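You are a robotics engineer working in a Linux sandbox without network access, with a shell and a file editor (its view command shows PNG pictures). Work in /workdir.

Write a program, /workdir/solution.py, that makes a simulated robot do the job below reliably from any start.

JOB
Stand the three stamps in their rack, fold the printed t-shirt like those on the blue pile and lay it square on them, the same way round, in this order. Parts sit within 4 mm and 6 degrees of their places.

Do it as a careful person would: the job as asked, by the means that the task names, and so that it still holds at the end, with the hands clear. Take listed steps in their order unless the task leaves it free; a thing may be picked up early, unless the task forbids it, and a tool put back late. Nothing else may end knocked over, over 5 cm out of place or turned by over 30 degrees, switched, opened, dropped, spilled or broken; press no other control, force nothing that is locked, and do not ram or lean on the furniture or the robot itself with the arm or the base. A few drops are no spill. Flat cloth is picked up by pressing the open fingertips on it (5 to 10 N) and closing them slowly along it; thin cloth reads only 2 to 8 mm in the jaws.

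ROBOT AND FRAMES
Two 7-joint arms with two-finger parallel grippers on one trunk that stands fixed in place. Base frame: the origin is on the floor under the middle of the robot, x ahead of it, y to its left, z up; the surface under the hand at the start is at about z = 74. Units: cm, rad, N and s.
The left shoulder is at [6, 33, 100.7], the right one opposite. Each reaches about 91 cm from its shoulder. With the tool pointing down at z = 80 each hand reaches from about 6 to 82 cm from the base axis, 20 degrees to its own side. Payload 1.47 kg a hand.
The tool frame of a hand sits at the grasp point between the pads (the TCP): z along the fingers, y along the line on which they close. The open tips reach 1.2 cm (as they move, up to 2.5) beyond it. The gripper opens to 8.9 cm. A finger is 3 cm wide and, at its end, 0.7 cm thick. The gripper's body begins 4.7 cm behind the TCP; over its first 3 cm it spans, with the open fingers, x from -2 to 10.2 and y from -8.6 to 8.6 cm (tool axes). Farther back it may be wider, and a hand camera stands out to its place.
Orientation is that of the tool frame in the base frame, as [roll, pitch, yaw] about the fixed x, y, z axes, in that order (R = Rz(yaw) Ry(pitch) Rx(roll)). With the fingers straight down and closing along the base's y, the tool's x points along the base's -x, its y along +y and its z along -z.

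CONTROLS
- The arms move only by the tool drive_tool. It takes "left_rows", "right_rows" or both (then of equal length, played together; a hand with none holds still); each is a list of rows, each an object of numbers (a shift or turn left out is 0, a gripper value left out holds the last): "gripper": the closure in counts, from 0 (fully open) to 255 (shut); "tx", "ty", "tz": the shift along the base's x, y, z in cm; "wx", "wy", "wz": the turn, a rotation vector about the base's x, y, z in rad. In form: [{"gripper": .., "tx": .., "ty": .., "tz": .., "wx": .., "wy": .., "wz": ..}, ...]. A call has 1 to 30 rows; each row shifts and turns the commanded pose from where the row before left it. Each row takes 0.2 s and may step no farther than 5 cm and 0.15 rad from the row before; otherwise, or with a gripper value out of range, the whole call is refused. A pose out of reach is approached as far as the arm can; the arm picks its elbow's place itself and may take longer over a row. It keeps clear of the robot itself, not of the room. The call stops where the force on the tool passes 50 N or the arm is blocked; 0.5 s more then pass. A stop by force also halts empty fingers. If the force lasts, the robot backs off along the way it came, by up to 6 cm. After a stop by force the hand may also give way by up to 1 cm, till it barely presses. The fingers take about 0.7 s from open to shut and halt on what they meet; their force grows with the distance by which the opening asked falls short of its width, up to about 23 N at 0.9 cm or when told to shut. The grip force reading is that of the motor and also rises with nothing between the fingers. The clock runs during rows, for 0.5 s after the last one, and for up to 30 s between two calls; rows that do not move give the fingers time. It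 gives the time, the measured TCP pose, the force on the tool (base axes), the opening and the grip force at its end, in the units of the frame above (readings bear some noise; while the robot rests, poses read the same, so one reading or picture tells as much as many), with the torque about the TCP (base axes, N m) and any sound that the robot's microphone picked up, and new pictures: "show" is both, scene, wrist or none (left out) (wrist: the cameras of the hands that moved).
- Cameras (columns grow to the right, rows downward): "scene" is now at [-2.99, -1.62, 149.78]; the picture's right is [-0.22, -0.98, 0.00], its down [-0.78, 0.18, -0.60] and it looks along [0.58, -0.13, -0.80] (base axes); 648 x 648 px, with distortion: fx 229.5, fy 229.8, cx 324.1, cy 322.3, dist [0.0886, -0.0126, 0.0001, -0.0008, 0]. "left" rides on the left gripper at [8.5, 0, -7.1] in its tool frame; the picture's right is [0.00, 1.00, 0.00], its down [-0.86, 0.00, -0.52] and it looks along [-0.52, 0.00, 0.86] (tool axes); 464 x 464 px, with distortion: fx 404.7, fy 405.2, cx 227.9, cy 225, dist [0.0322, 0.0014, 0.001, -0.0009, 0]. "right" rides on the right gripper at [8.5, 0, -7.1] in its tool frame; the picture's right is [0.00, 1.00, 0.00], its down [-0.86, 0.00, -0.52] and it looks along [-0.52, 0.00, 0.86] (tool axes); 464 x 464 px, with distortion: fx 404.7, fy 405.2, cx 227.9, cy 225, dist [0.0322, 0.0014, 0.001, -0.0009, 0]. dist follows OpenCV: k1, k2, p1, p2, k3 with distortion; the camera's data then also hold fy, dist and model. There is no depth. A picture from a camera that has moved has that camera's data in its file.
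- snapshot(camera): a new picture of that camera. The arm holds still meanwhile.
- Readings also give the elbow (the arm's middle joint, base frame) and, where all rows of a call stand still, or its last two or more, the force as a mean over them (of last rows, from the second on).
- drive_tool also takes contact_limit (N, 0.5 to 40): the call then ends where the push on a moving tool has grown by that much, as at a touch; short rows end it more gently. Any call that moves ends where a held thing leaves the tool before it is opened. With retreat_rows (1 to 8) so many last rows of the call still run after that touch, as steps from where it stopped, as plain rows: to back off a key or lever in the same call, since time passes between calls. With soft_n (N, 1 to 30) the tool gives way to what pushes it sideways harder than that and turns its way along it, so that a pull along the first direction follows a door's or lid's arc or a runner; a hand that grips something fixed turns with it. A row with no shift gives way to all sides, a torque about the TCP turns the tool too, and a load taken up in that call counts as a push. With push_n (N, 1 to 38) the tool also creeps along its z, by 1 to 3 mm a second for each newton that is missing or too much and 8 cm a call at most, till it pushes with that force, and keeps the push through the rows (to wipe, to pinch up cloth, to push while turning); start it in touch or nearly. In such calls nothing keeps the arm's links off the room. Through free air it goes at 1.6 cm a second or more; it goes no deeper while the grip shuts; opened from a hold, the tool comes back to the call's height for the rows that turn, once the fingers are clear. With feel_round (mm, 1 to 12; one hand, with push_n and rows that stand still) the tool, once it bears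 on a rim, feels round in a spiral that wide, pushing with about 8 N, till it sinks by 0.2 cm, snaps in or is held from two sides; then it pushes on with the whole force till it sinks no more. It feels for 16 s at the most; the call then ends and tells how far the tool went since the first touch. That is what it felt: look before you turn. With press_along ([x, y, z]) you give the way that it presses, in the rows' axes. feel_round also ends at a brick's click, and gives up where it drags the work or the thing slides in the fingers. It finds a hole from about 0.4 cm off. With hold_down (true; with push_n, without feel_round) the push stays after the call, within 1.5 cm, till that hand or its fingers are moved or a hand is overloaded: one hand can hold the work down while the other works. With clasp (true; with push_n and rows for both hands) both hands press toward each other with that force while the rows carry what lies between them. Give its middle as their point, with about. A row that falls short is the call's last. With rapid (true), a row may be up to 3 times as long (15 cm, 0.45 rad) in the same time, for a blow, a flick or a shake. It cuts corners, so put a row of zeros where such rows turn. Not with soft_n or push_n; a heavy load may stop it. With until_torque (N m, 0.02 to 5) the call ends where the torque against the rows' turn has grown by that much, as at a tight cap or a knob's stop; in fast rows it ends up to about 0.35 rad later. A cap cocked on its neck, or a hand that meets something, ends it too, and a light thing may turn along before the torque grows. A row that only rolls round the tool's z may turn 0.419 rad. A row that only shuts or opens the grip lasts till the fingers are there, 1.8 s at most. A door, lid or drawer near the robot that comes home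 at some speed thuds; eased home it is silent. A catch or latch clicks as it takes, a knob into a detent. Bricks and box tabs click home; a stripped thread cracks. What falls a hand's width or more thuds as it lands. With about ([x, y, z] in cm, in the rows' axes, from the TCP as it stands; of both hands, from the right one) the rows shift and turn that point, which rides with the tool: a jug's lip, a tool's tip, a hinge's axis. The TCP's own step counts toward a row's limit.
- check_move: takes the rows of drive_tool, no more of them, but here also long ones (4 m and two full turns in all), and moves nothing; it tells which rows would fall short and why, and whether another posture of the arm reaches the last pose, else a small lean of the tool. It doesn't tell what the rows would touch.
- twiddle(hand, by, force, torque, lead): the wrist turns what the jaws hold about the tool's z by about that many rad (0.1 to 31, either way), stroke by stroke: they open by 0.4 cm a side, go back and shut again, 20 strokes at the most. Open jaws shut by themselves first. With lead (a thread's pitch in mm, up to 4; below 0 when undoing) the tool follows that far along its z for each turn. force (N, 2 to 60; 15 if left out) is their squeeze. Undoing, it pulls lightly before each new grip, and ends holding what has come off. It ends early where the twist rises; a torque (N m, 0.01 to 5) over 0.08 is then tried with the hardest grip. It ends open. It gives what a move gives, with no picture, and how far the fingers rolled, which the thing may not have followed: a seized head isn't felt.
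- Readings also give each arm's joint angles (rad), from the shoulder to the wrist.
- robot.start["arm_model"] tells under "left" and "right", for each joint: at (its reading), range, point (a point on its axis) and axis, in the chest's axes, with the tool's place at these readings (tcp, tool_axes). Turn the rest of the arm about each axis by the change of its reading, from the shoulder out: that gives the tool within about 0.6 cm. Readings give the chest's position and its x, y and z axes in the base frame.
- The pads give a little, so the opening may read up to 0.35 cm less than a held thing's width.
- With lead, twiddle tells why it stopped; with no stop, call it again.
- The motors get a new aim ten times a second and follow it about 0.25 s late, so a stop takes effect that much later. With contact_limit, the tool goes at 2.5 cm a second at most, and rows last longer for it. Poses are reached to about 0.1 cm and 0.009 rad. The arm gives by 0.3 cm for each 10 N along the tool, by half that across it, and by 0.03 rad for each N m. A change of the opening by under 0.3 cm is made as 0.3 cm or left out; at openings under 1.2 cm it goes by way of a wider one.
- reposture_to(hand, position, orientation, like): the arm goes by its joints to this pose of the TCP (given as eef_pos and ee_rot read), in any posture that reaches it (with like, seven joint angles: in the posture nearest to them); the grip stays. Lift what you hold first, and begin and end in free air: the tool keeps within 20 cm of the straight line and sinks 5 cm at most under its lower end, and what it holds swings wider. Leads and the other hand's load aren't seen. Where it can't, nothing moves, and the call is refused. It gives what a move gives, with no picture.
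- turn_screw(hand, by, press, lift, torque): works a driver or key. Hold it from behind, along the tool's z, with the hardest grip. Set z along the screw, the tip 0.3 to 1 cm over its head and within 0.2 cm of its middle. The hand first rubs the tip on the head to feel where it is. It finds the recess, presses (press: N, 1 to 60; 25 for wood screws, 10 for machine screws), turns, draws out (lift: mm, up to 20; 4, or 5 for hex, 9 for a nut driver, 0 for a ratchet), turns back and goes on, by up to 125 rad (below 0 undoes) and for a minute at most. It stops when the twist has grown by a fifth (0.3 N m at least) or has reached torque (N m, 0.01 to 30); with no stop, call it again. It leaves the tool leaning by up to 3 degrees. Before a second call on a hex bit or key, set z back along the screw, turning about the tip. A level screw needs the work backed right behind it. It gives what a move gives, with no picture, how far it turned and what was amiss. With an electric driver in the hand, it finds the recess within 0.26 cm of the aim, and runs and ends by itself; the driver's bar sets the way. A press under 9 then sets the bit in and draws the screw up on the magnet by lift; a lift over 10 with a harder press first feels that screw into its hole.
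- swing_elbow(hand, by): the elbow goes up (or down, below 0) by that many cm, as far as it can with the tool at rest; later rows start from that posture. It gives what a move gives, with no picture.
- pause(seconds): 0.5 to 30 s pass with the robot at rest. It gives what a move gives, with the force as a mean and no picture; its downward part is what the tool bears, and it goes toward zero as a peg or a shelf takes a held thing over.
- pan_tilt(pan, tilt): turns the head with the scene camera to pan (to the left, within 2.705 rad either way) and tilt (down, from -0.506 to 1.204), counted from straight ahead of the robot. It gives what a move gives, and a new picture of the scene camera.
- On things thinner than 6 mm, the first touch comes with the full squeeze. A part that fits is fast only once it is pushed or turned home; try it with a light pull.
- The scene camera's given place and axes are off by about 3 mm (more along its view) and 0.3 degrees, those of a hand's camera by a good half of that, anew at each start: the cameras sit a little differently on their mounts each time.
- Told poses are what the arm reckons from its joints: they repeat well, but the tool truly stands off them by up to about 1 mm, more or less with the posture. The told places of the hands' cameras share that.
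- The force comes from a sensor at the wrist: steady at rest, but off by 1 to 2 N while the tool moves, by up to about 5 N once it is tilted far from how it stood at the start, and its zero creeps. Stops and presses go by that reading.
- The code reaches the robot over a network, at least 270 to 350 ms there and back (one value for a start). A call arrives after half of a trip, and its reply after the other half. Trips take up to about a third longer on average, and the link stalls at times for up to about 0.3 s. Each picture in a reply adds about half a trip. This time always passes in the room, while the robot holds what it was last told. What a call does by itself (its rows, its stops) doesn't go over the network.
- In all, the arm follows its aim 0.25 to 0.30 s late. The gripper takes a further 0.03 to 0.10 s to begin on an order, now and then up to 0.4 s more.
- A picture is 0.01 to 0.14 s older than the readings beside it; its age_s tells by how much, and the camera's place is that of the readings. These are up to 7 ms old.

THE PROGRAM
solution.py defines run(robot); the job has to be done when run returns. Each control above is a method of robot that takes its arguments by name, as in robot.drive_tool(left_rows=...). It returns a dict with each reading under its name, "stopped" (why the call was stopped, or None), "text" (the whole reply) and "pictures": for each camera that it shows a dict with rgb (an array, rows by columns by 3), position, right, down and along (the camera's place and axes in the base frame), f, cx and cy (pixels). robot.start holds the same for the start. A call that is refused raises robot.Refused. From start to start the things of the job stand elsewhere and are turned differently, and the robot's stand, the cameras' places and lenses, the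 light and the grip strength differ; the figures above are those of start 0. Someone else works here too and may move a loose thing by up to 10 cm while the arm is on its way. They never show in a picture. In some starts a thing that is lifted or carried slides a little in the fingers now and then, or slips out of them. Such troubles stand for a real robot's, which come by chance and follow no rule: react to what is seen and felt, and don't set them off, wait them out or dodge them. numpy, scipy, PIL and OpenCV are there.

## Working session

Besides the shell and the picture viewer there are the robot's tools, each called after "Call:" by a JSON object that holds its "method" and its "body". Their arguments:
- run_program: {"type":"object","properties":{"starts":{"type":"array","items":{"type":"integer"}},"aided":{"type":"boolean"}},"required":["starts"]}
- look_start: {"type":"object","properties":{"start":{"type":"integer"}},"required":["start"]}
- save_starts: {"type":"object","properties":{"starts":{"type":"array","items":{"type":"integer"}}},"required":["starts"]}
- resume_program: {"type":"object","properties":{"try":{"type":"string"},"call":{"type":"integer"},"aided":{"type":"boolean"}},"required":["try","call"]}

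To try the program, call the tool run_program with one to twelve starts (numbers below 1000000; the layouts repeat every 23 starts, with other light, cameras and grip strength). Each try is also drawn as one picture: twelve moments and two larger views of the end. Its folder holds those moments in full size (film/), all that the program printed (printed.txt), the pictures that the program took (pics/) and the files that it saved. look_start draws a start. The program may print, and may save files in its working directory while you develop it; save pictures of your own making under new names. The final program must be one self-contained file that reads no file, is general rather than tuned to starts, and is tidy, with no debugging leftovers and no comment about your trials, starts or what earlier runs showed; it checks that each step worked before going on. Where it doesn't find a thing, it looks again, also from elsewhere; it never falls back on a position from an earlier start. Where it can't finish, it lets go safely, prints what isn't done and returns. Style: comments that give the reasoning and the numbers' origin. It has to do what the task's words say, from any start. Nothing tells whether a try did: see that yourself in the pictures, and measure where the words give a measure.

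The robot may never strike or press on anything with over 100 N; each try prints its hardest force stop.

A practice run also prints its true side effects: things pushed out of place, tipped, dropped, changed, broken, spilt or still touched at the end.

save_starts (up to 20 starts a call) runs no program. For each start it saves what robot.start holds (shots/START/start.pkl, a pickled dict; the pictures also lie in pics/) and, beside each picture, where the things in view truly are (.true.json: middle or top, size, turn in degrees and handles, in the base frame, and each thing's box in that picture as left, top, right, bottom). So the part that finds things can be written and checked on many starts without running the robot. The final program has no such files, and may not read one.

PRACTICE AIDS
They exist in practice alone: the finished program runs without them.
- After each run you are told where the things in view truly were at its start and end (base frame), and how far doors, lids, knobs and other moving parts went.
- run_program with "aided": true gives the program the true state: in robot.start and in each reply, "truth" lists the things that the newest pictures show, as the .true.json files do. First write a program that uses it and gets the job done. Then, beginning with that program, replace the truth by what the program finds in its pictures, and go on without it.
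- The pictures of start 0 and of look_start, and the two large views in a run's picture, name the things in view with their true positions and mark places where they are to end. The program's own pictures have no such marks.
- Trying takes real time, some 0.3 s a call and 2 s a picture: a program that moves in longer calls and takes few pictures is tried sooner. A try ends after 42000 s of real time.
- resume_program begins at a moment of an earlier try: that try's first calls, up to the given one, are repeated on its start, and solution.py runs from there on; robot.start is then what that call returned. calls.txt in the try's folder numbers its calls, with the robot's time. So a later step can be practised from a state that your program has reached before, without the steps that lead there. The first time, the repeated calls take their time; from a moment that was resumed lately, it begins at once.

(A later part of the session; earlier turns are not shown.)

```bash
cd /workdir; sed -n 620,1180p solution.py
```

```text
    evidence *= ~plan.grown(plan.silhouette(rack, RACK_SHAPE), 0.3)
    stamp, outline = match_outline(plan, evidence, STAMP_SHAPE, near, 3.0)
    stamp, edges = max((fit_stamp(picture, stamp._replace(yaw=stamp.yaw + turn), 0.3, 6)
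                        for turn in (0, 90)), key=lambda fit: fit[1])
    if min(outline, edges) > 0.56:  # a fallen stamp shares about half of either at most
        return stamp, True
    # It rests on one of the block's sides, or on an edge of the block and one of the handle.
    stamp, outline = max((match_outline(plan, evidence, fallen_shape(*lie), near, 3.0, 360)
                          for lie in ((0, 90), (0, 115), (90, 102))), key=lambda fit: fit[1])
    return (stamp if outline > 0.35 else None), False


def spot_change(before, after):
    """The middle of a stamp-sized change on the rack between two (picture, rack) pairs, or None.
    Both were taken from the same place over the rack, so the hand's shadow cancels."""
    grid = np.stack(np.meshgrid(np.arange(-7, 7, 0.2), np.arange(-13, 13, 0.2), [3.0]), -1)[:, :, 0]
    change, seen = 0, 1
    for sign, (picture, rack) in zip((-1, 1), (before, after)):
        pixels = picture.project(rack.to_base(grid))
        change += sign * sample(picture.light, pixels)
        seen *= sample(picture.clear, pixels) > 0.99
    changed = seen * (np.abs(change - np.median(change)) > 0.15)
    share = ndimage.gaussian_filter(changed.astype(float), 7)  # 1.4 cm
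    share *= (np.abs(grid[..., :2]) < RACK[:2]).all(axis=-1)
    middle = after[1].to_base(grid[np.unravel_index(share.argmax(), share.shape)])
    return middle if share.max() > 0.62 else None  # a stamp fills 0.7 of that blur


def holds_stamp(picture, pocket):
    """A seated stamp shows its handle's top; the grain of an empty floor scores half that."""
    top = pocket.to_base(ring(*STAMP_RINGS[-1]))
    strength = fit_edges(picture, pocket, top, 0.1)[1]
    return strength > 0.34


# ---------------------------------------------------------------------- placing stamps

class StampJob:
    """Puts the stamps into the rack with the left hand, on whose side they stand."""

    HAND = "left"
    CARRY = 7.6  # a carried stamp's height: 2 cm over the handles of those in the rack

    def __init__(self, arms, table):
        self.arms, self.table = arms, table
        self.rack = None
        self.filled = []  # indices of the pockets that hold a stamp
        # A picture of the rack with only seated stamps on it, the rack's place and their number.
        self.tidy_view = None

    @property
    def seated(self):
        return [pockets_of(self.rack)[index] for index in self.filled]

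    def run(self):
        """Each round looks at how things stand, and then does one thing about it."""
        in_vain = 0
        for rounds_left in range(23, -1, -1):  # a stamp that drops may take four more rounds
            stray = self.inspect_rack()
            if len(self.filled) == 3:
                return
            if rounds_left == 0 or in_vain == 2:
                break
            if stray is not None and self.take_off_rack(stray):
                continue
            stamp, stands = self.find_stamp(rounds_left)
            if stands:
                self.transfer(stamp)
            elif stamp is not None:
                self.stand_up(stamp)
            else:
                in_vain += 1
        raise Trouble(f"only {len(self.filled)} of the stamps are in the rack")

    def overviews(self):
        """Pictures to search in: first the head's, then the hand's from several places."""
        self.arms.park(self.HAND)
        yield self.arms.picture("scene")
        for back, right in ((22, 35), (22, 55), (22, 18), (40, 35)):
            point = np.array([self.table.front + back, self.table.left - right, TABLE])
            yield self.look_at(point, 45)

    def look_at(self, point, distance, across=None):
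        """`across` is the yaw of a thing whose y axis should run across the picture."""
        yaw = bearing(point - SHOULDER[self.HAND]) + 125  # keeps the wrist off its ends
        if across is not None:
            yaw += wrap(across - yaw, 180)
        return self.arms.look_down(self.HAND, point, distance, yaw)

    def rack_guesses(self):
        if self.rack is not None:
            yield self.rack
        for picture in self.overviews():
            rack = spot_rack(picture, self.table, (60, 15), 50)
            if rack is not None:
                yield rack

    def inspect_rack(self):
        """Measure the rack from close above and check the stamps that were put in it. Gives the
        spot where one has dropped onto it, or None."""
        self.arms.open_wide(self.HAND)
        for guess in self.rack_guesses():
            picture = self.look_at(guess.pos, 30, across=guess.yaw)
            rack = spot_rack(picture, self.table, guess, 3.0)
            if rack is None:
                continue
            rack = rack._replace(yaw=guess.yaw + wrap(rack.yaw - guess.yaw, 180))
            stamps = [pockets_of(rack)[index] for index in self.filled]
            rack, fit = fit_edges(picture, rack, rack_marks(picture, rack, stamps), 0.7, 4)
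            if fit > 0.4:
                self.rack = rack
                if self.tidy_view is None:
                    self.filled = list(range(3))
                sure = [index for index, pocket in zip(self.filled, self.seated)
                        if holds_stamp(picture, pocket)]
                if self.tidy_view is None or len(sure) > self.tidy_view[2]:
                    self.tidy_view = picture, rack, len(sure)
                self.filled = sure
                return spot_change(self.tidy_view[:2], (picture, rack))
        raise Trouble("the rack was not found")

    def find_stamp(self, turn):
        """A loose stamp (or None) and whether it stands. One may be in the way of the wide grip
        on a fallen one, so those that stand come first, and the fallen ones take turns."""
        for overview in self.overviews():
            fallen = []
            for spot in spot_loose_stamps(overview, self.table, self.rack, self.seated):
                stamp, stands = spot_stamp(self.look_at(spot, 27), self.table, self.rack, spot)
                if stands:
                    return stamp, True
                if stamp is not None:
                    fallen.append(stamp)
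            if fallen:
                return fallen[turn % len(fallen)], False
        return None, False

    @staticmethod
    def grip_on(stamp, turn, lean):
        """The hand's pose on a stamp's handle, the lowest corner of the tips 5 mm over the
        block. The fingers shut along the stamp's y at a `turn` of 0 or 180, else along x."""
        rot = tool(stamp.yaw + turn, lean)
        tips = 0.5 + 1.2 * abs(np.sin(np.radians(lean))) + STAMP_BLOCK[3]
        middle = stamp.pos + (0, 0, tips + 1.1 * np.cos(np.radians(lean)))
        return Waypoint(middle - (tip_length(0) - 1.1) * rot[:, 2], rot)

    def choose_grip(self, stamp, pocket):
        """The grip that reaches both stamp and pocket with the least lean and turning, or None.
        A far place is reached by leaning, and the stamp stays upright if both leans are alike."""
        options = []
        for turn, flip, lean in product(range(0, 360, 90), (0, 180), (0, -12, 12, -22, 20, -35)):
            ends = (self.grip_on(stamp, turn, lean), self.grip_on(pocket, turn + flip, lean))
            rolls = [wrist_roll(self.HAND, way) for way in ends]
            need = max(stretch(self.HAND, raised(way, height))
                       for way in ends for height in (0, self.CARRY))
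            if need < MAX_STRETCH and max(np.abs(rolls)) < 150:
                cost = 5 * abs(lean) + abs(rolls[0] - rolls[1]) + 0.3 * max(np.abs(rolls))
                options.append((cost, turn, flip, lean))
        return min(options)[1:] if options else None

    def transfer(self, stamp):
        """One go at bringing a stamp to a pocket. The caller looks at what came of it."""
        # The farthest pocket first: a leaning hand then has no stamp beneath it.
        index = max((index for index in range(3) if index not in self.filled), key=lambda index:
                    np.linalg.norm(pockets_of(self.rack)[index].pos - SHOULDER[self.HAND]))
        grip = self.choose_grip(stamp, pockets_of(self.rack)[index])
        if grip is None:
            self.bring_near(stamp)
            return
        turn, flip, lean = grip
        handle = 2 * STAMP_HANDLE[1 if turn % 180 == 0 else 0]
        held = self.pick(stamp, turn, lean, handle)
        if held and self.insert(held, index, turn + flip, lean):
            self.filled.append(index)
        elif held and held.is_held():
            self.set_down(self.grip_on(stamp, turn, lean))
        self.let_go()

    def let_go(self):
        opening = min(self.arms.opening(self.HAND) + 1.4, FULL_OPENING)
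        now = self.arms.pose(self.HAND)._replace(opening=opening)
        self.arms.move(self.HAND, now, now, now, raised(now, 4, step=2), raised(now, 12))

    def rehandle(self, grip, wish):
        """Come down on a fallen stamp with the fingers wide, and set it down with the hand's
        pose near to `wish`. False if they shut on nothing."""
        arms, opening = self.arms, 7.5
        arms.travel(self.HAND, drawn_in(self.HAND, raised(grip, 12)._replace(opening=opening)))
        if not arms.move(self.HAND, raised(grip, 6), grip, contact_limit=4):
            # The tips have landed on something, and would jam on it as they reach out in shutting.
            room = tip_length(0) - tip_length(opening) + 0.2
            arms.move(self.HAND, raised(arms.pose(self.HAND), room))
        # The fingers shut slowly and the hand gives way, in case a tip rides up a sloping side.
        widths = [*np.arange(opening, 1, -0.5), 0, 0]
        shut = arms.move(self.HAND, *[arms.pose(self.HAND)._replace(opening=width)
                                      for width in widths], soft_n=4)
        caught = shut and 1.5 < arms.opening(self.HAND) < opening - 0.5
        if caught:
            self.set_down(wish)
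        self.let_go()
        return caught

    def easiest_grip(self, place, turns):
        """The grip at one of `turns` that the arm reaches with the least lean."""
        grips = [self.grip_on(place, turn, lean)
                 for lean, turn in product((0, -15, 15, -30, 25, -45), turns)]
        return first_in_reach(self.HAND, [grip for grip in grips
                                          if abs(wrist_roll(self.HAND, grip)) < 120], spare=1)

    def stand_up(self, stamp):
        """Take a fallen stamp by the sides of its block and tip it back by 80 degrees, from
        where it settles on its face. The camera lets the hand lean 25 degrees to its side."""
        middle = stamp.to_base((0, 0, 2.1))
        grip, tipped = (Waypoint(middle - 1.2 * rot[:, 2], rot)
                        for rot in (tool(stamp.yaw + 180, lean) for lean in (25, -55)))
        if abs(wrist_roll(self.HAND, grip)) < 140 and stretch(self.HAND, grip) < MAX_STRETCH:
            self.rehandle(grip, tipped)
        else:
            # 1.2 cm lower than on a standing stamp, the tips are 9 mm over the table.
            self.bring_near(stamp.shifted((0, 0, -1.2)))

    def bring_near(self, stamp):
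        """Put a stamp where the next round can deal with it: across the arm's line, and 58 cm
        from the shoulder at most, which leaves the wrist 11 cm for leaning."""
        grip = self.easiest_grip(stamp, (0, 180, 90, 270))
        outward = (stamp.pos - SHOULDER[self.HAND]) * (1, 1, 0)
        nearer = grip.pos + min(0, 58 / np.linalg.norm(outward) - 1) * outward
        wishes = [Waypoint(nearer, spin([0, 0, bearing(outward) + side - stamp.yaw]) @ grip.rot)
                  for side in (-90, 90)]
        self.rehandle(grip, min(wishes, key=lambda way: abs(
            wrist_roll(self.HAND, way) - wrist_roll(self.HAND, grip) / 2)))

    def take_off_rack(self, spot):
        """Bring a stamp that has dropped onto the rack back to the table, however it lies. The
        fingers shut across the rack, clear of the stamps in it. False if they catch nothing."""
        # Tips that slip over the edge of a block would wedge on its top. Set as for a stamp on
        # the rim, they take any standing one by its handle, and a lying one by half its block.
        grip = self.easiest_grip(Place(*spot[:2], RIM, self.rack.yaw), (-90, 90))
        return self.rehandle(grip, raised(grip, TABLE - RIM))

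    def pick(self, stamp, turn, lean, handle):
        """Shut the fingers on the handle. Gives the held stamp, or None if it is not there."""
        arms, opening = self.arms, handle + 1.8
        arms.travel(self.HAND, drawn_in(self.HAND, raised(self.grip_on(stamp, turn, lean), 11)))
        above = raised(self.grip_on(stamp, turn, lean), self.CARRY, step=1.5)
        arms.move(self.HAND, above._replace(opening=opening), above, show="wrist")
        # The rack will be seen from this same height, so the camera's own error cancels.
        stamp, fit = fit_stamp(arms.picture(self.HAND), stamp, 0.6, 4)
        if fit < 0.42:
            return None
        grip = self.grip_on(stamp, turn, lean)
        if not arms.move(self.HAND, raised(grip, 3.5), grip, contact_limit=5, show="wrist"):
            return None
        # Someone may have moved it meanwhile.
        if fit_stamp(arms.picture(self.HAND), stamp, 0.2)[1] < 0.35:
            return None
        arms.move(self.HAND, *[arms.pose(self.HAND)._replace(opening=width)
                               for width in (handle + 0.6, handle - 0.2, 0, 0)], show="wrist")
        if abs(arms.opening(self.HAND) - handle) > 0.35:
            return None
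        # Shutting has moved the stamp to the middle between the fingers, and only that way.
        picture, across = arms.picture(self.HAND), grip.rot[:, 1]
        centred, _ = fit_stamp(picture, stamp, 0.5)
        held = HeldStamp(arms, self.HAND, picture,
                         stamp.shifted((centred.pos - stamp.pos) @ across * across))
        return held

    def carry_to(self, goal):
        """Carry at a level by rows, turning the way round that the wrist allows."""
        start = self.arms.pose(self.HAND)
        turn = bearing(goal.rot[:, 1]) - bearing(start.rot[:, 1])
        by_wrist = MIRROR[self.HAND] * (wrist_roll(self.HAND, start) - wrist_roll(self.HAND, goal))
        turn = by_wrist + wrap(turn - by_wrist)
        lifted = raised(start, goal.pos[2] - start.pos[2], step=1.5)
        path = [Waypoint(lifted.pos + share * (goal.pos - lifted.pos),
                         spin([0, 0, share * turn]) @ start.rot, step=2.5)
                for share in (1 / 3, 2 / 3, 1)]
        return self.arms.move(self.HAND, lifted, *path, goal, goal, show="wrist")

    def insert(self, held, index, turn, lean):
        """Bring the held stamp down into a pocket. False if it is not seated."""
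        arms = self.arms
        # Of the four corners to lead with, first those that the arm reaches best.
        corners = sorted(product((-1, 1), (-1, 1), [0]), key=lambda corner: stretch(
            self.HAND, self.way_in(self.grip_on(pockets_of(self.rack)[index], turn, lean),
                                   pockets_of(self.rack)[index], corner)[0]))
        # A slide is allowed for while the fingers still have over half of the handle, which
        # saves two carries. In the first go the stamp may slide while tilted, and so get askew.
        for corner, most_slide in zip(corners, (0.8, 0.15)):
            pockets = pockets_of(self.rack)
            above = self.grip_on(pockets[index]._replace(z=TABLE + self.CARRY), turn, lean)
            arrived = self.carry_to(above)
            picture = arms.picture(self.HAND)
            if not arrived or not held.is_held() or held.measure_slide(picture) > most_slide:
                return False
            marks = rack_marks(picture, self.rack, [held.place()] + self.seated)
            marks = marks[np.linalg.norm(marks[:, 0] - pockets[index].pos, axis=1) < 8]
            pocket, fit = fit_edges(picture, pockets[index], marks, 0.8)
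            if fit < 0.42:
                return False
            arms.move(self.HAND, *self.way_in(held.pose_for(pocket), pocket, corner),
                      contact_limit=6, show="wrist")
            if not held.is_held():
                return False
            held.measure_slide(arms.picture(self.HAND))
            if abs(held.place().z - pocket.z) < 0.35:
                return True
        return False

    @staticmethod
    def way_in(seated, pocket, corner):
        """The hand's path to its pose `seated`. The play is no more than the arm's own error,
        so the stamp goes in corner first: tilted, it dips that corner in well clear of the
        walls, slides it into the pocket's corner, comes upright about it and sinks."""
        pivot = pocket.to_base(np.multiply(corner, STAMP_BLOCK[:3]))
        axis = np.cross((0, 0, 1), spin([0, 0, pocket.yaw]) @ corner)

        def way(slope, from_walls, depth, step):
            turn = spin(slope * axis)
            target = pocket.to_base(np.multiply(corner, np.subtract(POCKET[:3], from_walls))
                                    + (0, 0, POCKET[3] - depth))
            return Waypoint(target + turn @ (seated.pos - pivot), turn @ seated.rot, step=step)

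        # With a slope of 9 degrees and that corner 3.5 mm deep, the other corners stay 2.5 mm
        # over the rim. Each waypoint comes twice, as the arm would cut the corners otherwise.
        ways = (way(9, 0.55, -0.5, 1.5), way(9, 0.55, 0.35, 0.4), way(9, -0.05, 0.35, 0.3),
                way(0, -0.03, 0.35, 0.25), way(0, 0.02, 1.4, 0.25))
        return [way for way in ways for _ in range(2)]

    def set_down(self, wish):
        """Lower the held stamp until it touches, with the hand's pose as near to `wish` as bare
        table and the arm allow. A leaning hand needs room under its body too, and a stamp that
        drops at the next lift should land well away from the table's front and left edges."""
        plan = Plan(self.arms.picture("scene"), (*wish.pos[:2], TABLE), 35, 1)
        bare = plan.bare() & self.table.holds(plan.points)
        low = ~plan.grown(~ndimage.binary_closing(bare | plan.cloth()), 5) * 1.0
        options = [(np.inf, wish)]
        for spot, turn in product(plan.points[~plan.grown(~bare, 5)][::3], range(-180, 180, 30)):
            way = Waypoint(np.array([*spot[:2], wish.pos[2]]), spin([0, 0, turn]) @ wish.rot)
            body = spot - np.outer((7, 14), way.rot[:, 2] * (1, 1, 0))
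            # Under 25 cm of stretch the elbow is bent as far as it goes.
            if (25 < stretch(self.HAND, way) < MAX_STRETCH - 2
                    and abs(wrist_roll(self.HAND, way)) < 120
                    and self.table.holds(spot + (-10, 10, 0))
                    and sample(low, plan.to_cells(body)).all()):
                options.append((np.linalg.norm(way.pos - wish.pos) + 0.1 * abs(turn), way))
        way = min(options, key=lambda option: option[0])[1]
        self.carry_to(raised(way, self.CARRY))
        if self.arms.opening(self.HAND) > 1:  # else it has slipped out on the way
            self.arms.move(self.HAND, raised(way, -0.5, step=0.28), contact_limit=4)


class HeldStamp:
    """A stamp that rides with the hand."""

    def __init__(self, arms, hand, picture, stamp):
        self.arms, self.hand = arms, hand
        pose = arms.pose(hand)
        self.opening = arms.opening(hand)
        self.offset = (stamp.pos - pose.pos) @ pose.rot
        # The flat pads have squared the stamp to the fingers.
        self.turn = 90 * round((stamp.yaw - bearing(pose.rot[:, 1])) / 90)
        self.slide = 0.0
        # Points on the side of the handle that the camera sees, 1 mm out to take in its edges.
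        low, high = STAMP_SHAPE[1][[0, -1]]
        grid = np.stack(np.meshgrid(*np.linspace(low - 0.1, high + 0.1, 41).T), axis=-1)
        points = stamp.to_base(grid.reshape(-1, 3))
        clear = sample(ndimage.minimum_filter(picture.clear, 7), picture.project(points)) > 0.99
        points = points[clear & ~hidden_by(picture, points, stamp, STAMP_HANDLE, 0.09)]
        self.handle = (points - picture.origin) @ picture.axes.T  # the camera rides along too
        self.edges = self.level_edges(picture, 0)

    def level_edges(self, picture, slide):
        points = picture.origin + self.handle @ picture.axes - (0, 0, slide)
        return picture.edge_strength(picture.project(points), np.array([[1.0, 0.0]]))

    def measure_slide(self, picture):
        """How far the stamp has slid down: to where its handle looks as it did when taken."""
        self.slide = max(np.arange(0, 2.4, 0.04), key=lambda slide:
                         np.corrcoef(self.edges, self.level_edges(picture, slide))[0, 1])
        return self.slide

    def is_held(self):
        return abs(self.arms.opening(self.hand) - self.opening) < 0.4

    def place(self):
        pose = self.arms.pose(self.hand)
        return Place(*(pose.pos + pose.rot @ self.offset - (0, 0, self.slide)),
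                     bearing(pose.rot[:, 1]) + self.turn)

    def pose_for(self, goal):
        """The hand's pose that has the stamp at `goal`, or half a turn from it."""
        pose, now = self.arms.pose(self.hand), self.place()
        turn = spin([0, 0, wrap(goal.yaw - now.yaw, 180)])
        return Waypoint(goal.pos + turn @ (pose.pos - now.pos), turn @ pose.rot)


# ----------------------------------------------------------------------- seeing shirts

# Sizes as hand pictures from above show them. A shirt's own origin is the middle of its print,
# with x towards the collar. Lying flat it reaches from -28 to 16.5 that way, its body is 33
# wide, and its sleeves begin at x = 0 and span 50.
PRINT_RADIUS = 6.6
HEM, COLLAR = -28.0, 16.5
FOLDED = (11.45, 9.45)  # half the length and width of the shirts on the pile
PRINT_OFFSET = -3.8  # of a folded shirt's print from its middle
PILE_TOP = TABLE + 4.1
CLOTH = TABLE + 0.4  # the top of the flat shirt


class Shirt:
    """A shirt, folded or not: its outline in its own axes, its print's dots in the base frame."""

    def __init__(self, plan, shape, print_middle):
        self.area = shape.sum() / plan.scale ** 2
        points, rim = plan.points[shape], plan.points[shape & ~ndimage.binary_erosion(shape)]
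        pale = plan.points[shape & ~plan.cloth()]
        self.dots = pale[np.linalg.norm(pale - print_middle, axis=1) < PRINT_RADIUS + 1]
        self.place = Place(*print_middle, self.axis_of(rim - print_middle))
        self.points, self.rim = self.place.to_own(points), self.place.to_own(rim)
        # The print lies in the collar's half of the length, but in the other once that is folded.
        self.point_collar(bearing(print_middle - points.mean(axis=0)) + 180 * self.is_packet)

    @staticmethod
    def axis_of(rim):
        """Hem, seams and folds are straight and square to each other, so along the right axes
        the outline's points heap up at a few values."""
        def heaping(yaw):
            counts = [np.histogram(values, 800, (-40, 40))[0].astype(float)
                      for values in (rim @ spin([0, 0, yaw]))[:, :2].T]
            return np.sum(ndimage.gaussian_filter1d(counts, 4) ** 2)
        return max(np.arange(0, 90, 0.25), key=heaping)

    def point_collar(self, yaw):
        """Of the four ways that the axes may point, take the one nearest to `yaw`."""
        turn = 90 * round((yaw - self.place.yaw) / 90)
        self.place = self.place._replace(yaw=wrap(self.place.yaw + turn))
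        self.points, self.rim = (part @ spin([0, 0, turn]) for part in (self.points, self.rim))
        return self

    def span(self, axis, at, breadth=0.5):
        """Where the cloth begins and ends along an axis, at `at` on the other one."""
        values = self.points[np.abs(self.points[:, 1 - axis] - at) < breadth, axis]
        if not len(values):
            raise Mishap("the t-shirt does not have the shape that it should")
        return values.min(), values.max()

    def print_width(self, yaw):
        """Across `yaw`. A disc is four standard deviations wide, which stray pale specks at
        the cloth's edge hardly change."""
        return 4 * (flat(self.dots) / heading(yaw)).imag.std()

    @property
    def box(self):
        """The lowest and the highest x and y."""
        return self.points[:, :2].min(axis=0), self.points[:, :2].max(axis=0)

    @property
    def centre(self):
        """The middle of the box, with the shirt's yaw."""
        return self.place.at(*np.mean(self.box, axis=0), self.place.z)

    @property
    def size(self):
        return self.box[1] - self.box[0]

    @property
    def is_packet(self):
        """Folded both ways. Before its last fold it is still 35 cm long."""
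        return self.size.max() < 29


def find_print(plan, area):
    """The middle of the print-sized disc within `area` that holds least blue, or None."""
    dots = area & plan.seen & ~plan.cloth()
    density = ndimage.gaussian_filter(dots.astype(float), PRINT_RADIUS / 2 * plan.scale)
    if density.max() < 0.45:  # the dots cover three quarters of the print
        return None
    middle = plan.points[np.unravel_index(density.argmax(), density.shape)]
    for _ in range(3):
        disc = np.linalg.norm(plan.points - middle, axis=-1) < PRINT_RADIUS + 1
        middle = plan.points[disc & dots].mean(axis=0)
    return middle


def hull_of(mask):
    hull = np.zeros(mask.shape, np.uint8)
    if mask.any():
        fill_hull(hull, np.argwhere(mask)[:, ::-1])
    return hull > 0


def find_shirts(plan):
    """The blue shapes with a print on them."""
    labels, count = ndimage.label(ndimage.binary_opening(plan.cloth()))
    shirts = []
    for shape in (labels == label for label in range(1, count + 1)):
        if shape.sum() < 150 * plan.scale ** 2:  # half the blue of a folded shirt
            continue
        # On a folded shirt the print reaches the fold, so it is no hole in the blue.
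        hull = hull_of(shape)
        middle = find_print(plan, hull)
        if middle is not None:
            disc = np.linalg.norm(plan.points - middle, axis=-1) < PRINT_RADIUS + 1
            shirts.append(Shirt(plan, ndimage.binary_fill_holes(shape | disc & hull), middle))
    return shirts


def find_clutter(picture):
    """Points of the table, as complex numbers, that are hidden by anything but the shirts."""
    plan = Plan(picture, (75, -35, TABLE), 55, 1)
    shirts = ndimage.binary_fill_holes(plan.grown(plan.cloth(), 3))
    return flat(plan.points[ndimage.binary_opening(~plan.bare() & ~shirts)])


def gap_to_box(points, place, half_x, half_y):
    """The distance of complex points from a rectangle; negative inside it."""
    own = (points - flat(place)) / heading(place.yaw)
    x, y = np.abs(own.real) - half_x, np.abs(own.imag) - half_y
    return np.hypot(np.maximum(x, 0), np.maximum(y, 0)) + np.minimum(np.maximum(x, y), 0)


# ----------------------------------------------------------------- finding room to fold

PIVOT = -5.0  # the middle of the shirt's weight, along its x
SIDE_LINE = FOLDED[1] - 0.8  # the side folds, which spread a little as they are handled
HALF_LINE = COLLAR - 2 * FOLDED[0]  # the last fold
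TUCK_DRAW = 3.8  # how far tucking the hem draws the whole shirt that way
PINCH = 4.5  # an opening that gathers a ridge as high as the pads
REACH = 69.5  # the level distance from a shoulder at which upright fingers reach the table


class Room(namedtuple("Room", "table rack pile")):
    """Plans where the shirt should lie for a fold. Its `needs` methods tell by how much a
    place falls short; their `at` takes a complex point from the shirt's axes to the base frame."""

    def side_fold_needs(self, at):
        """The left hand takes the hem and the right one the shoulder, with 18 cm between the
        left hand and the right arm. The first fold moves the second one's line by 2 cm."""
        left, right = (flat(SHOULDER[hand]) for hand in HANDS)
        lacks = [self.table.front + 2 - at(HEM + 1 - 12.5j).real]
        for line in (-12j, 7j):
            hem, shoulder = at(HEM + 3 + line), at(COLLAR - 5.5 + line)
            aside = ((hem - right) / (shoulder - right)).imag * abs(shoulder - right)
            lacks += [abs(hem - left) - REACH, abs(shoulder - right) - REACH + 1, 18 - aside]
        return np.maximum(lacks, 0).sum(axis=0)

    def half_fold_needs(self, at, draw=0.0, overhang=1.0):
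        """The hands stand side by side with their cameras outward, which their wrists allow
        up to 62 degrees off the arms' lines. They carry the fold 24.5 cm towards the table's
        edge, and a packet that hangs 7 cm over that slides off."""
        along, line = at(1) - at(0), HALF_LINE - draw
        end = line - 24.5
        lacks = [np.abs(np.angle(along, deg=True)) - 65]
        for hand, side in zip(HANDS, (1, -1)):
            lacks.append(self.table.front - overhang - at(end + FOLDED[1] * 1j * side).real)
            for x in (end, line):
                outward = at(x + 6.5j * side) - flat(SHOULDER[hand])
                lacks += [abs(outward) - REACH + 0.5,
                          0.2 * (side * np.angle(along / outward, deg=True) - 62)]
        return np.maximum(lacks, 0).sum(axis=0)
```

```bash
cd /workdir; sed -n 1180,1772p solution.py | head -330
```

```text
    @staticmethod
    def lack(place, needs):
        return needs(lambda point: flat(place) + point * heading(place.yaw))

    def gap_to_others(self, points):
        """The lower shirt of the pile sticks out a little."""
        return np.minimum(gap_to_box(points, self.rack, *RACK[:2]),
                          gap_to_box(points, self.pile, *FOLDED) - 0.5)

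    def best_place(self, shirt, spots, needs):
        """The place that meets the needs after the shortest slide on which the cloth touches
        nothing, and the hands that press on its `spots` stay in reach and on the table."""
        start = shirt.place
        moves = np.array(list(product(range(-14, 18), range(-10, 22), range(-60, 61, 5))), float)
        pivot = flat(start) + PIVOT * heading(start.yaw)

        def at(points, share=1.0):
            turned = np.multiply.outer(points - PIVOT, heading(start.yaw + share * moves[:, 2]))
            return pivot + share * flat(moves) + turned

        # The shirt may end a centimetre off, so the needs must be met with that to spare.
        lack = np.mean([needs(lambda point: at(point) + error) for error in (1, 1j, -1, -1j)], 0)
        cost = 15 * lack + 0.6 * np.abs(flat(moves)) + 0.25 * np.abs(moves[:, 2])
        best = np.argsort(cost)[:4000]
        moves, cost = moves[best], cost[best]
        sparse = np.unique(np.round(flat(shirt.rim) / 2.5), return_index=True)[1]
        corners = cv2.convexHull(shirt.rim[:, :2].astype(np.float32))[:, 0]
        outline = np.r_[flat(shirt.rim[sparse]), flat(corners)]
        worst = 0
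        for share in np.linspace(0.2, 1, 7):
            cloth = at(outline, share)
            faults = [2 - self.gap_to_others(cloth).min(axis=0),
                      self.table.front - 6 - cloth.real.min(axis=0)]
            for hand, spot in spots.items():
                # By leaning, a hand can bring its wrist 12 cm nearer to the hem.
                tips, wrists = at(flat(spot), share), at(flat(spot) - np.array([0, 12]), share)
                faults += [abs(wrists - flat(SHOULDER[hand])).min(axis=0) - REACH,
                           self.table.front + 5 - tips.real, 9 - self.gap_to_others(tips)]
            worst = np.maximum(worst, faults)
        best = np.argmin(cost + 30 * worst.sum(axis=0))
        origin = at(0)[best]
        return Place(origin.real, origin.imag, start.z, start.yaw + moves[best, 2])


# ----------------------------------------------------------------------------- folding

def corner_at(point, rot, opening, step=2.2):
    """Like `tips_at`, but for the height of the tips' lower corners, 1.2 cm from their middle."""
    return raised(tips_at(point, rot, opening), 1.2 * abs(rot[2, 0]), step)


def ridge_pose(point, yaw, side, lean=0.0, sideways=0.0, opening=0.0, step=2.2):
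    """The pose for a ridge across `yaw`: the fingers shut along it, with the camera on their
    left (`side` 1) or right (-1). `lean` swings the tips towards `yaw`, `sideways` towards
    the camera."""
    tilt = spin(spin([0, 0, yaw]) @ [0, -lean, 0])
    return corner_at(point, tilt @ tool(yaw - 90 * side, -sideways), opening, step)


def press_pose(hand, point, yaw, opening, most=50):
    """A hand pressing on `point`, its wrist leaning towards `yaw` as little as its reach needs."""
    return first_in_reach(hand, [corner_at(point, tool(yaw, -lean), opening)
                                 for lean in range(0, most + 1, 2)], spare=0.5)


class Drag:
    """The right hand's way from the packet's fold to the pile's.

    The packet follows the hand like a trailer. For a sheet that is pulled at one end, the
    point that does not skid lies about three quarters of the way back. This axle is led
    along a smooth curve, so that the packet arrives in line with the pile.
    """

    INSET = 1.3  # of the pinch from the fold, which puts one open finger just ahead of that
    TRAIL = 1.5 * FOLDED[0] - INSET  # from the pinch to the axle

    def __init__(self, packet, length, pile):
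        pinches = [place.to_base((self.INSET - length / 2, 0, 0)) for place in (pile, packet)]
        # Coming from the left, the packet's right side rubs on the pile first and turns it a
        # little farther than the curve does, so that ends 2 degrees short.
        backs = heading([pile.yaw + 2, packet.yaw])
        axles = flat(pinches) + self.TRAIL * backs
        self.distance = abs(axles[1] - axles[0])
        self.curve = CubicHermiteSpline([0, self.distance], axles, backs)
        self.floor = packet.z - PILE_TOP
        # One sideways lean has to serve all the way, as changing it would twist the fold.
        for self.sideways in range(0, 55, 3):
            if max(stretch("right", way) for way in [self.grip()] + self.path()) <= MAX_STRETCH:
                break

    def pose(self, to_go, slack, height, lean, opening=0.0, step=1.5, leeway=24):
        """`slack` is how much nearer to the axle the hand is than with the packet lying flat.
        Reach may change the lean, but from 60 degrees on the hand's body gets near the table."""
        back = np.angle(self.curve(max(to_go, 0), 1), deg=True)
        tips = self.curve(max(to_go, 0)) - (self.TRAIL - slack) * heading(back)
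        return first_in_reach("right", [
            ridge_pose((tips.real, tips.imag, PILE_TOP + height), back, -1, lean + more,
                       self.sideways, opening, step)
            for more in sorted(range(-leeway, leeway + 1, 3), key=abs) if lean + more < 60])

    def grip(self):
        """One finger on the packet, the other a little lower just ahead of its fold."""
        return self.pose(self.distance, 0, self.floor, lean=8, opening=5.5, leeway=0)

    def path(self):
        """Held 7.5 cm over the pile, too little of the packet's weight rubs on the top shirt to
        take it along. Hanging from there uses up 3.7 cm of the packet's length, which the hand
        gives back as it comes down. The fingers lean in line with the hanging cloth, as a kink
        at their tips would spread into creases."""
        lift = [self.pose(self.distance, 0, self.floor + 1.5, lean=8, step=1),
                self.pose(self.distance, -0.5, (self.floor + 7.5) / 2, lean=16)]
        pull = [self.pose(to_go, 3.7, 7.5, lean=50)
                for to_go in np.linspace(self.distance - 5.5, 0, 12)]
        lower = [self.pose(0, 2.1, 4.6, lean=42, step=1), self.pose(0, 1.1, 1.8, lean=35, step=1)]
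        return lift + pull + lower

    def release(self):
        """Open just enough for the fold, and draw the fingers off it forward."""
        return [self.pose(0, 1.1, 1.8, lean=35, opening=1.8),
                self.pose(0, 1.1, 1.8, lean=35, opening=3.5),
                self.pose(0, 0, 2.8, lean=35, opening=3.5, step=0.7),
                self.pose(0, -1, 7, lean=35, opening=3.5)]


class ShirtJob:
    """Folds the t-shirt and lays it on the pile.

    It lies print up and has to end so, with its sides and its lower half underneath. So each
    fold is pinched up by both hands and lifted until the part beyond it hangs free. Carried
    outward and down again, the shirt then settles on that part.
    """

    def __init__(self, arms, table, rack):
        self.arms, self.table, self.rack = arms, table, rack
        self.shirt = self.pile = self.clutter = None

    def run(self):
        """Each round takes the step that the shirt's measured shape calls for, so a step that
        came to nothing is done again."""
        in_sight = False
        for _ in range(11):  # five steps, and as many to spare
            try:
                if not in_sight:
                    self.find_both()
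                    in_sight = True
                low, high = self.shirt.box
                if low[1] < -16 or high[1] > 16:  # halfway between a fold and a sleeve's end
                    self.fold_side(-1 if low[1] < -16 else 1)
                elif low[0] < HEM + 4:
                    self.tuck_hem()
                elif not self.shirt.is_packet:
                    self.fold_in_half()
                else:
                    self.lay_on_pile()
                    break
            except Mishap as mishap:
                print(f"Looking again, as {mishap}.")
                for hand in HANDS:
                    if self.arms.opening(hand) < 3:
                        self.arms.set_fingers([hand], 4.0)
                self.arms.rise(HANDS, 16)
                in_sight = False
        else:
            raise Trouble("the t-shirt could not be folded")
        self.smooth_out()
        self.square_up()
        self.check_result()

    # Looking

    def overviews(self):
        """Pictures to search in: first the head's, then the right hand's from several places."""
        for hand in HANDS:
            self.arms.park(hand)
        picture = self.arms.picture("scene")
        self.clutter = find_clutter(picture)
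        yield picture
        for left in (25, 50, 75):
            point = np.array([self.table.front + 28, self.table.right + left, TABLE])
            yield self.arms.look_down("right", point, 56, -90)

    def find_both(self):
        found = []
        for picture in self.overviews():
            for shirt in find_shirts(Plan(picture, (62, -30, CLOTH), 75, 2)):
                if all(abs(flat(shirt.place) - flat(other.place)) > 15 for other in found):
                    found.append(shirt)
            if len(found) >= 2:
                break
        else:
            raise Mishap("the t-shirt or the pile was not found")
        if self.shirt is None:
            found.sort(key=lambda shirt: shirt.area)
        else:
            found.sort(key=lambda shirt: abs(flat(shirt.centre) - flat(self.pile)))
            found[-1].point_collar(self.shirt.place.yaw)
        self.measure_pile(found[0].place)
        self.shirt = self.measure(found[-1].place, found[-1].is_packet)

    def measure_pile(self, place):
        self.pile = self.measure(place._replace(z=PILE_TOP), folded=True).centre

    def look_at(self, place, folded):
        """A plan of the shirt at about `place`, from as near as all of it stays in view."""
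        self.arms.park("left")
        self.arms.open_wide("right")
        ahead, distance, yaw = (2, 42, 180) if folded else (-1.5, 56, -90)
        aim = place.to_base((ahead, 0, 0))
        return Plan(self.arms.look_down("right", aim, distance, yaw), aim, 42, 6)

    def measure(self, place, folded=False):
        """A shirt that lies well off the expected place is cut off in the picture, so it is
        looked at again."""
        for _ in range(3):
            shirts = find_shirts(self.look_at(place, folded))
            if not shirts:
                break
            shirt = min(shirts, key=lambda shirt: abs(flat(shirt.place) - flat(place)))
            error, place = abs(flat(shirt.place) - flat(place)), shirt.point_collar(place.yaw).place
            if error < 6:
                return shirt
        raise Mishap("a shirt is not where it should be")

    def check_unmoved(self):
        """Someone may have moved shirt or pile since they were measured. The arms hide some of
        the blue from the head, but only such a move brings blue to where there was none."""
        plan = Plan(self.arms.picture("scene"), (62, -30, CLOTH), 70, 2)
        known = plan.silhouette(self.pile, [box_corners(*FOLDED, TABLE - PILE_TOP, 0)])
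        known |= plan.silhouette(self.shirt.place, [self.shirt.rim])
        strange = plan.cloth() & plan.grown(known, 12) & ~plan.grown(known, 1.5)
        if strange.sum() > 35 * plan.scale ** 2:  # as from a shirt's edge moved by 2.5 cm
            raise Mishap("something was moved")

    # Handling cloth

    def come_down_on(self, ways):
        """Bring the tips to just over the cloth. The left hand comes in from its own side, to
        keep clear of the right one."""
        arms = self.arms
        for hand, aside in (("right", 0), ("left", 7)):
            if hand in ways:
                above = ways[hand]._replace(pos=ways[hand].pos + (0, aside, 12))
                arms.travel(hand, drawn_in(hand, above))
        arms.follow({hand: [raised(way, 3.5), raised(way, 0.25 + 1.2 * abs(way.rot[2, 0]), 1.2)]
                     for hand, way in ways.items()}, show="scene")

    def holds_cloth(self, hands):
        """Empty jaws read 0, two layers of cloth 3 mm."""
        return min(self.arms.opening(hand) for hand in hands) > 0.15

    def pinch(self, hands):
        """Press the open tips on the cloth and shut them slowly along it."""
        arms = self.arms
        opening = max(arms.opening(hand) for hand in hands)
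        widths = [opening, opening, *np.linspace(opening, 1.3, int(opening / 0.7)), 0, 0]
        arms.follow({hand: [arms.pose(hand)._replace(opening=width) for width in widths]
                     for hand in hands}, push_n=7, press_along=[0, 0, -1])
        return self.holds_cloth(hands)

    def make_fold(self, grip, path, release):
        """Each corner of the paths gives both hands' waypoints."""
        def follow(corners):
            return self.arms.follow({hand: [corner[hand] for corner in corners] for hand in HANDS})

        self.come_down_on(grip)
        self.check_unmoved()
        if not self.pinch(HANDS):
            raise Mishap("a pinch caught no cloth")
        if not (follow(path) and self.holds_cloth(HANDS)):
            # Laid back where it was, the cloth falls open rather than in a heap.
            follow(path[:1])
            raise Mishap("the cloth slipped from the fingers")
        follow(release)
        self.arms.rise(HANDS, 16)

    def slide(self, paths, press=4):
        """The pads grip cloth better than the table does, so a light press takes it along."""
        self.come_down_on({hand: path[0] for hand, path in paths.items()})
        self.check_unmoved()
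        # The first rows stand still while the press builds up.
        self.arms.follow({hand: [raised(way, self.arms.pose(hand).pos[2] - path[0].pos[2], 1.9)
                                 for way in [path[0]] * 4 + path] for hand, path in paths.items()},
                         push_n=press, press_along=[0, 0, -1])
        self.arms.rise(HANDS, 16)

    def make_room(self, needs, spots, opening):
        """Slide the shirt, pressed at `spots`, until it lies as the next folds need it."""
        room = Room(self.table, self.rack, self.pile)
        needs = partial(needs, room)
        pressed = {hand: (*spot, 0) for hand, spot in zip(HANDS, spots)}
        for _ in range(3):
            start = self.shirt.place
            if room.lack(start, needs) < 0.6:
                return
            goal = room.best_place(self.shirt, pressed, needs)
            if room.lack(goal, needs) > room.lack(start, needs) - 0.5:
                return
            pivots = np.linspace(start.at(PIVOT, 0, start.z), goal.at(PIVOT, 0, goal.z), 7)
            places = [Place(*pivot).at(-PIVOT, 0, start.z) for pivot in pivots]
            self.slide({hand: [press_pose(hand, place.to_base(spot), place.yaw + 180, opening)
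                               for place in places] for hand, spot in pressed.items()})
            self.shirt = self.measure(goal)

    # The folds

    def fold_side(self, side):
        """Fold the right (-1) or the left side (1) under, with its sleeve."""
        first = side < 0
        if first:
            self.make_room(Room.side_fold_needs, ((-19, 12), (3, -12)), opening=6)
        place = self.shirt.place
        line = side * SIDE_LINE
        hem, shoulder = self.shirt.span(0, line)
        ends = {"left": hem + 2.8, "right": shoulder - 2.8}  # the whole fingertips on the cloth
        # Side and sleeve are 16.5 cm wide, which sets the height, and they go up nearly over
        # the other fold's line, where the shirt stays on the table. The first fold is lifted
        # 3 cm higher and laid as much farther out, which draws its sleeve straight. The second
        # one would open the first that way.
        inward, top, end = (-15, 19, 3) if first else (-15, 16, 0.5)

        def tips(hand, out, up):
            return place.at(ends[hand], line + side * out, CLOTH + up).pos

        def leaned(hand):
            """The hand leans along the fold, as little as its reach needs."""
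            for lean in sorted(range(-24, 25, 6), key=abs):
                rot = tool(place.yaw + 180, lean)
                if all(stretch(hand, tips_at(tips(hand, *corner), rot)) < MAX_STRETCH
                       for corner in ((0, 0), (inward, top), (end + 1.5, 0))):
```

```bash
cd /workdir; sed -n 1510,1772p solution.py
```

```text
                    return rot
            raise Mishap("a side fold is out of reach")

        rots = {hand: leaned(hand) for hand in HANDS}

        def ways(out, up, step=2.4, opening=0.0):
            return {hand: tips_at(tips(hand, out, up), rots[hand], opening, step) for hand in HANDS}

        lift = [ways(-0.5, 2, 1), ways(-3, 7), ways(-8, top - 3), ways(inward + 1, top),
                ways(inward, top)]
        lay = [ways(inward + 2, top - 1), ways(end - 10, 10), ways(end - 6.5, 4.3),
               ways(end - 3, 2.3, 1.5), ways(end, 1.2, 1.2)]
        release = [ways(end, 1.2, 1, 2.2), ways(end + 1.5, 2, 1, 2.2), ways(end + 1.5, 5, 2.4, 2.2)]
        self.make_fold(ways(0, 0, opening=PINCH), lift + lay, release)
        self.shirt = self.measure(place.at(0, side * (end + 1), TABLE + 1.0))

    def fold_across(self, line, corners):
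        """Pinch the strip up at `line` along its x, with a hand 2.2 cm in from each side where
        it holds the side's flap too, and carry it through corners (x, height, lean)."""
        edges = self.shirt.span(1, line, 2)
        ridge = self.shirt.place.at(line, np.mean(edges), TABLE + 0.7)
        half = np.ptp(edges) / 2 - 2.2

        def ways(x, up, lean, step=2.2, opening=0.0, apart=0.0):
            # Both hands lean alike, and more than asked where their reach needs it.
            for more in range(0, 45, 3):
                both = {hand: ridge_pose(ridge.to_base((x, side * (half + apart), up)), ridge.yaw,
                                         side, lean + more, 0, opening, step)
                        for hand, side in zip(HANDS, (1, -1))}
                if all(stretch(hand, way) < MAX_STRETCH for hand, way in both.items()):
                    return both
            raise Mishap("a fold across is out of reach")

        end, low, lean = corners[-1]
        path = [ways(0, 2, 0, 1), *(ways(*corner) for corner in corners[:-1]),
                ways(end, low, lean, 1.2)]
        release = [ways(end, low + 0.3, lean, 1, 2.8), ways(end - 1.5, 2.8, lean, 1, 2.8),
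                   ways(end - 3, 6.5, lean, 2.2, 2.8), ways(end - 3, 15, 0, 4.5, 2.8, apart=6)]
        self.make_fold(ways(0, 0, 0, opening=PINCH), path, release)

    def tuck_hem(self):
        """The lower half is too long to hang free without the sleeves rising and falling open.
        So its last 9 cm are turned under first, with the hands leaning to swing them back."""
        self.make_room(partial(Room.half_fold_needs, draw=TUCK_DRAW), ((-24, 4), (3, 0)), 8)
        self.fold_across(self.shirt.box[0][0] + 9,
                         [(3.2, 6, 20), (8, 10, 40), (4, 7.5, 40), (0.5, 3.5, 40), (-2, 1.7, 40)])
        self.shirt = self.measure(self.shirt.place.at(-TUCK_DRAW, 0, TABLE + 1.0))

    def fold_in_half(self):
        """The fold goes in an arch over the tucked hem, and so unrolls the rest after it. The
        arch is as high as the 13 cm of cloth between the two, which keeps that taut."""
        self.make_room(partial(Room.half_fold_needs, overhang=4), ((-17, 4), (3, 0)), 8)
        low, high = self.shirt.box
        line = high[0] - COLLAR + HALF_LINE
        tuck = low[0] - line
        end = tuck - 11.5
        self.fold_across(line, [(-2, 7.4, 0), (tuck / 2, 11.7, 0), (tuck + 3, 13.5, 0),
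                                (end + 7, 10.5, 10), (end + 3, 4.5, 20), (end, 1.7, 20)])
        self.shirt = self.measure(self.shirt.place.at(end + 1, 0, TABLE + 2.0), folded=True)

    # Onto the pile

    def lay_on_pile(self):
        """Only the right hand reaches the pile, and hanging from one hand the packet would
        crumple. So it is slid round behind the pile and dragged up from there, fold first:
        that is the one edge at which a pinch holds both of its halves."""
        self.measure_pile(self.pile.at(PRINT_OFFSET, 0, PILE_TOP))
        goal = self.behind_pile()
        for _ in range(3):
            packet = self.shirt.centre
            if abs(flat(packet) - flat(goal)) < 3.5 and abs(wrap(packet.yaw - goal.yaw)) < 15:
                break
            self.slide_packet(goal)
        self.drag_onto_pile()

    def behind_pile(self):
        """The packet's place before the drag: pointing at the pile's collar, its fold 4.5 cm
        clear for a finger, and as little round to the left as reach and clutter allow."""
        collar = FOLDED[0] - 1.5
        for turn in range(20, 90, 5):
            way = heading(turn)
            clear = ((complex(*FOLDED) - collar) / way).real + 4.5
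            middle = collar + (clear + FOLDED[0]) * way
            place = self.pile.at(middle.real, middle.imag, TABLE + 1.4, turn)
            # Leaning by over 36 degrees, only the corners of the tips would meet the cloth.
            pinch = ridge_pose(place.to_base((Drag.INSET - FOLDED[0], 0, -0.7)), place.yaw, -1,
                               lean=8, sideways=36)
            press = self.press_on(place, place, most=36)
            if (max(stretch("right", pinch) + 1, stretch("right", press)) < MAX_STRETCH
                    and gap_to_box(self.clutter, place, *FOLDED).min(initial=np.inf) > 3):
                return place
        raise Mishap("there is no room behind the pile")

    @staticmethod
    def press_on(place, goal, most=50):
        """The pose that slides the packet at `place` towards `goal`. The hand presses 2 to 5 cm
        off its middle, on the side that will be nearest at the goal, and leans from there."""
        inward = goal.to_own(SHOULDER["right"]) * (1, 1, 0)
        spot = inward * np.clip(1 - 76 / np.linalg.norm(inward), 0.03, 0.06)
        return press_pose("right", place.to_base(spot), place.yaw + bearing(inward),
                          FULL_OPENING, most)

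    def slide_packet(self, goal):
        """By way of a stop 27 cm to the pile's left, where the packet can turn clear of it."""
        start = self.shirt.centre
        start = start._replace(z=goal.z, yaw=goal.yaw + wrap(start.yaw - goal.yaw))
        back, left, _ = self.pile.to_own(goal.pos)
        left = max(left, min(27, self.pile.to_own(start.pos)[1]))
        stop = self.pile.at(back, left, goal.z, goal.yaw - self.pile.yaw)
        route = np.r_[np.linspace(start, stop, 7), np.linspace(stop, goal, 5)[1:]]
        path = [self.press_on(Place(*place), goal) for place in route]
        self.slide({"right": path})
        self.shirt = self.measure(goal.at(PRINT_OFFSET, 0, TABLE + 2.0), folded=True)

    def drag_onto_pile(self):
        arms = self.arms
        packet, length = self.shirt.centre._replace(z=TABLE + 1.2), self.shirt.size[0]
        for attempt in range(3):
            drag = Drag(packet, length, self.pile)
            self.come_down_on({"right": drag.grip()})
            if attempt == 0:
                self.check_unmoved()
            if (self.pinch(["right"]) and arms.move("right", *drag.path())
                    and self.holds_cloth(["right"])):
                arms.move("right", *drag.release())
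                self.measure_on_pile()
                if not self.push_pile_back():
                    return
                packet = self.shirt.place.at(-PRINT_OFFSET, 0, PILE_TOP + 1.2)
            else:
                packet = self.find_slipped()
            length = 2 * FOLDED[0]
        raise Trouble("the folded t-shirt could not be drawn onto the pile")

    def push_pile_back(self):
        """The packet may take the pile's top shirt along, which then shows ahead of its fold.
        True if that had to be pushed back by its edge, the packet riding with it."""
        ahead = -self.outline[np.abs(self.outline[:, 1]) < 3, 0].min() - FOLDED[0]
        if ahead < 1.4:  # the packet's own fold may overhang by 1 cm
            return False
        # The tips meet the middle of that shirt's edge with their sides, 1.2 cm off their axis.
        start, end = (press_pose("right", self.pile.at(-FOLDED[0] - gap, 0, PILE_TOP - 1.6).pos,
                                 self.pile.yaw + 180, 7) for gap in (ahead + 3.5, 1.2))
        self.come_down_on({"right": start})
        self.arms.move("right", start, end._replace(step=0.5), contact_limit=8)
        self.arms.move("right", start)
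        self.measure_on_pile()
        return True

    def find_slipped(self):
        """A packet that has slipped lies behind the hand and in line with it. It may overlap the
        pile, blue on blue, so only its print tells just where."""
        self.arms.set_fingers(["right"], 3.5)
        pose = self.arms.pose("right")
        tips = Place(*(pose.pos + tip_length(0) * pose.rot[:, 2]), bearing(-pose.rot[:, 1]))
        on_pile = gap_to_box(flat(tips), self.pile, *FOLDED) < 0
        guess = tips.at(5, 0, (PILE_TOP if on_pile else TABLE) + 2.0)
        plan = self.look_at(guess, folded=True)
        near = np.linalg.norm(plan.points - guess.pos, axis=-1) < PRINT_RADIUS + 3
        middle = find_print(plan, hull_of(plan.cloth()) & near)
        if middle is None:
            raise Mishap("the folded t-shirt slipped from the fingers")
        return Place(*middle, guess.yaw).at(-PRINT_OFFSET, 0, guess.z - 0.8)

    def smooth_out(self):
        """Pulling at one point raises a ridge on each side of it, which the fingers press down
        and ease outward. The right one, whose side rubbed on the pile, may be so high that it
        would topple into a pleat. It then narrows the print, which is 12.4 cm wide when flat,
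        and is first drawn out by its corner. It runs about 22 degrees off the shirt's length."""
        yaw, top = self.pile.yaw - 22, PILE_TOP + 3
        opening = PRINT_RADIUS + 0.2  # from the shirt's middle to just beyond the ridge
        for _ in range(2):
            width = self.shirt.print_width(yaw)
            if width < 12:
                ridge = self.shirt.place._replace(yaw=yaw).at(0.5, -opening / 2, top)
                self.spread(ridge, opening, right_only=True)
            for x in (-7, -1):
                self.spread(self.pile.at(x, 0, top), 7.5)
            if width < 11.5:  # so high a ridge runs on to the shoulder
                self.spread(self.pile.at(4, -opening / 2, top), opening, right_only=True)
            self.measure_on_pile()
            if self.shirt.print_width(yaw) >= 12:
                break

    def spread(self, place, opening, right_only=False):
        """Press the fingers on the shirt and open them fully along the place's y. For
        `right_only` the hand goes along, so that the left finger holds the shirt still."""
        arms = self.arms
        self.come_down_on({"right": press_pose("right", place.pos, place.yaw + 180, opening)})
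        pos, rot, *_ = arms.pose("right")
        tips = Place(*(pos + tip_length(opening) * rot[:, 2]), place.yaw)
        # The press takes ten rows to build up, and the fingers move by 3 mm at the least.
        widths = np.clip(opening + 0.35 * np.arange(-10, 9), opening, FULL_OPENING)
        path = [tips_at(tips.to_base((0, right_only * (opening - width) / 2, 0)), rot, width)
                for width in widths]
        arms.move("right", *path, push_n=5.5, press_along=[0, 0, -1])
        arms.rise(["right"], 16)

    def measure_on_pile(self):
        """From above, shirt and pile make one outline, which shows whatever overhangs."""
        self.shirt = self.measure(self.pile.at(PRINT_OFFSET, 0, PILE_TOP + 1.5), folded=True)

    @property
    def outline(self):
        """The shirt's outline in the pile's axes."""
        return self.pile.to_own(self.shirt.place.to_base(self.shirt.rim))[:, :2]

    def square_up(self):
        """Where a shoulder overhangs by nearly as much as it may, a light press swings the shirt
        back about its fold. Only the upper half follows, so more than about a centimetre would
        bare the lower one."""
        shoulders = self.outline[self.outline[:, 0] > 3, 1]
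        off_middle = (shoulders.min() + shoulders.max()) / 2
        if np.abs(shoulders).max() > FOLDED[1] + 2 and abs(off_middle) > 0.6:
            hinges = [self.pile.at(-9, 0, PILE_TOP + 1.8, -np.sign(off_middle) * turn)
                      for turn in range(9)]
            self.slide({"right": [press_pose("right", hinge.to_base((13, 0, 0)), hinge.yaw + 180, 6)
                                  for hinge in hinges]}, press=2)
            self.measure_on_pile()

    def check_result(self):
        """The print shows where the shirt's top lies, and that it is the right way round."""
        overhang = (np.abs(self.outline) - FOLDED).max()
        oversize = (np.ptp(self.outline, axis=0) - 2 * np.array(FOLDED)).max()
        offset = abs(flat(self.pile.to_own(self.shirt.place.pos)) - PRINT_OFFSET)
        report = (f"its edges up to {overhang:.1f} cm and its size {oversize:.1f} cm beyond "
                  f"the pile's, and its print {offset:.1f} cm off theirs")
        if max(overhang, oversize, offset) > 2.5:
            raise Trouble(f"the t-shirt ended with {report}")
        print(f"The t-shirt lies on the pile, with {report}.")


# ----------------------------------------------------------------------------- the job

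def survey_table(arms):
    """Turn the head so that it has the whole table in view, and find the table's edges."""
    for hand in HANDS:
        arms.park(hand)
    for pan, tilt in ((-0.15, 0.93), (-0.35, 1.05), (0.05, 0.8)):
        arms.reading = arms.robot.pan_tilt(pan=pan, tilt=tilt)
        table = find_table(arms.picture("scene"))
        if table is not None:
            return table
    raise Trouble("the table was not found")


def run(robot):
    arms = Arms(robot)
    to_do = ["standing the stamps in their rack", "laying the folded t-shirt neatly on the pile"]
    try:
        table = survey_table(arms)
        stamps = StampJob(arms, table)
        stamps.run()
        print("The three stamps stand in their rack.")
        del to_do[0]
        ShirtJob(arms, table, stamps.rack).run()
    except (Trouble, robot.Refused) as trouble:
        print(f"Not done: {' and '.join(to_do)}, because {trouble}.")
    finally:
        try:
            arms.withdraw()
        except (Trouble, robot.Refused) as trouble:
            print(f"The hands are not parked, because {trouble}.")
```

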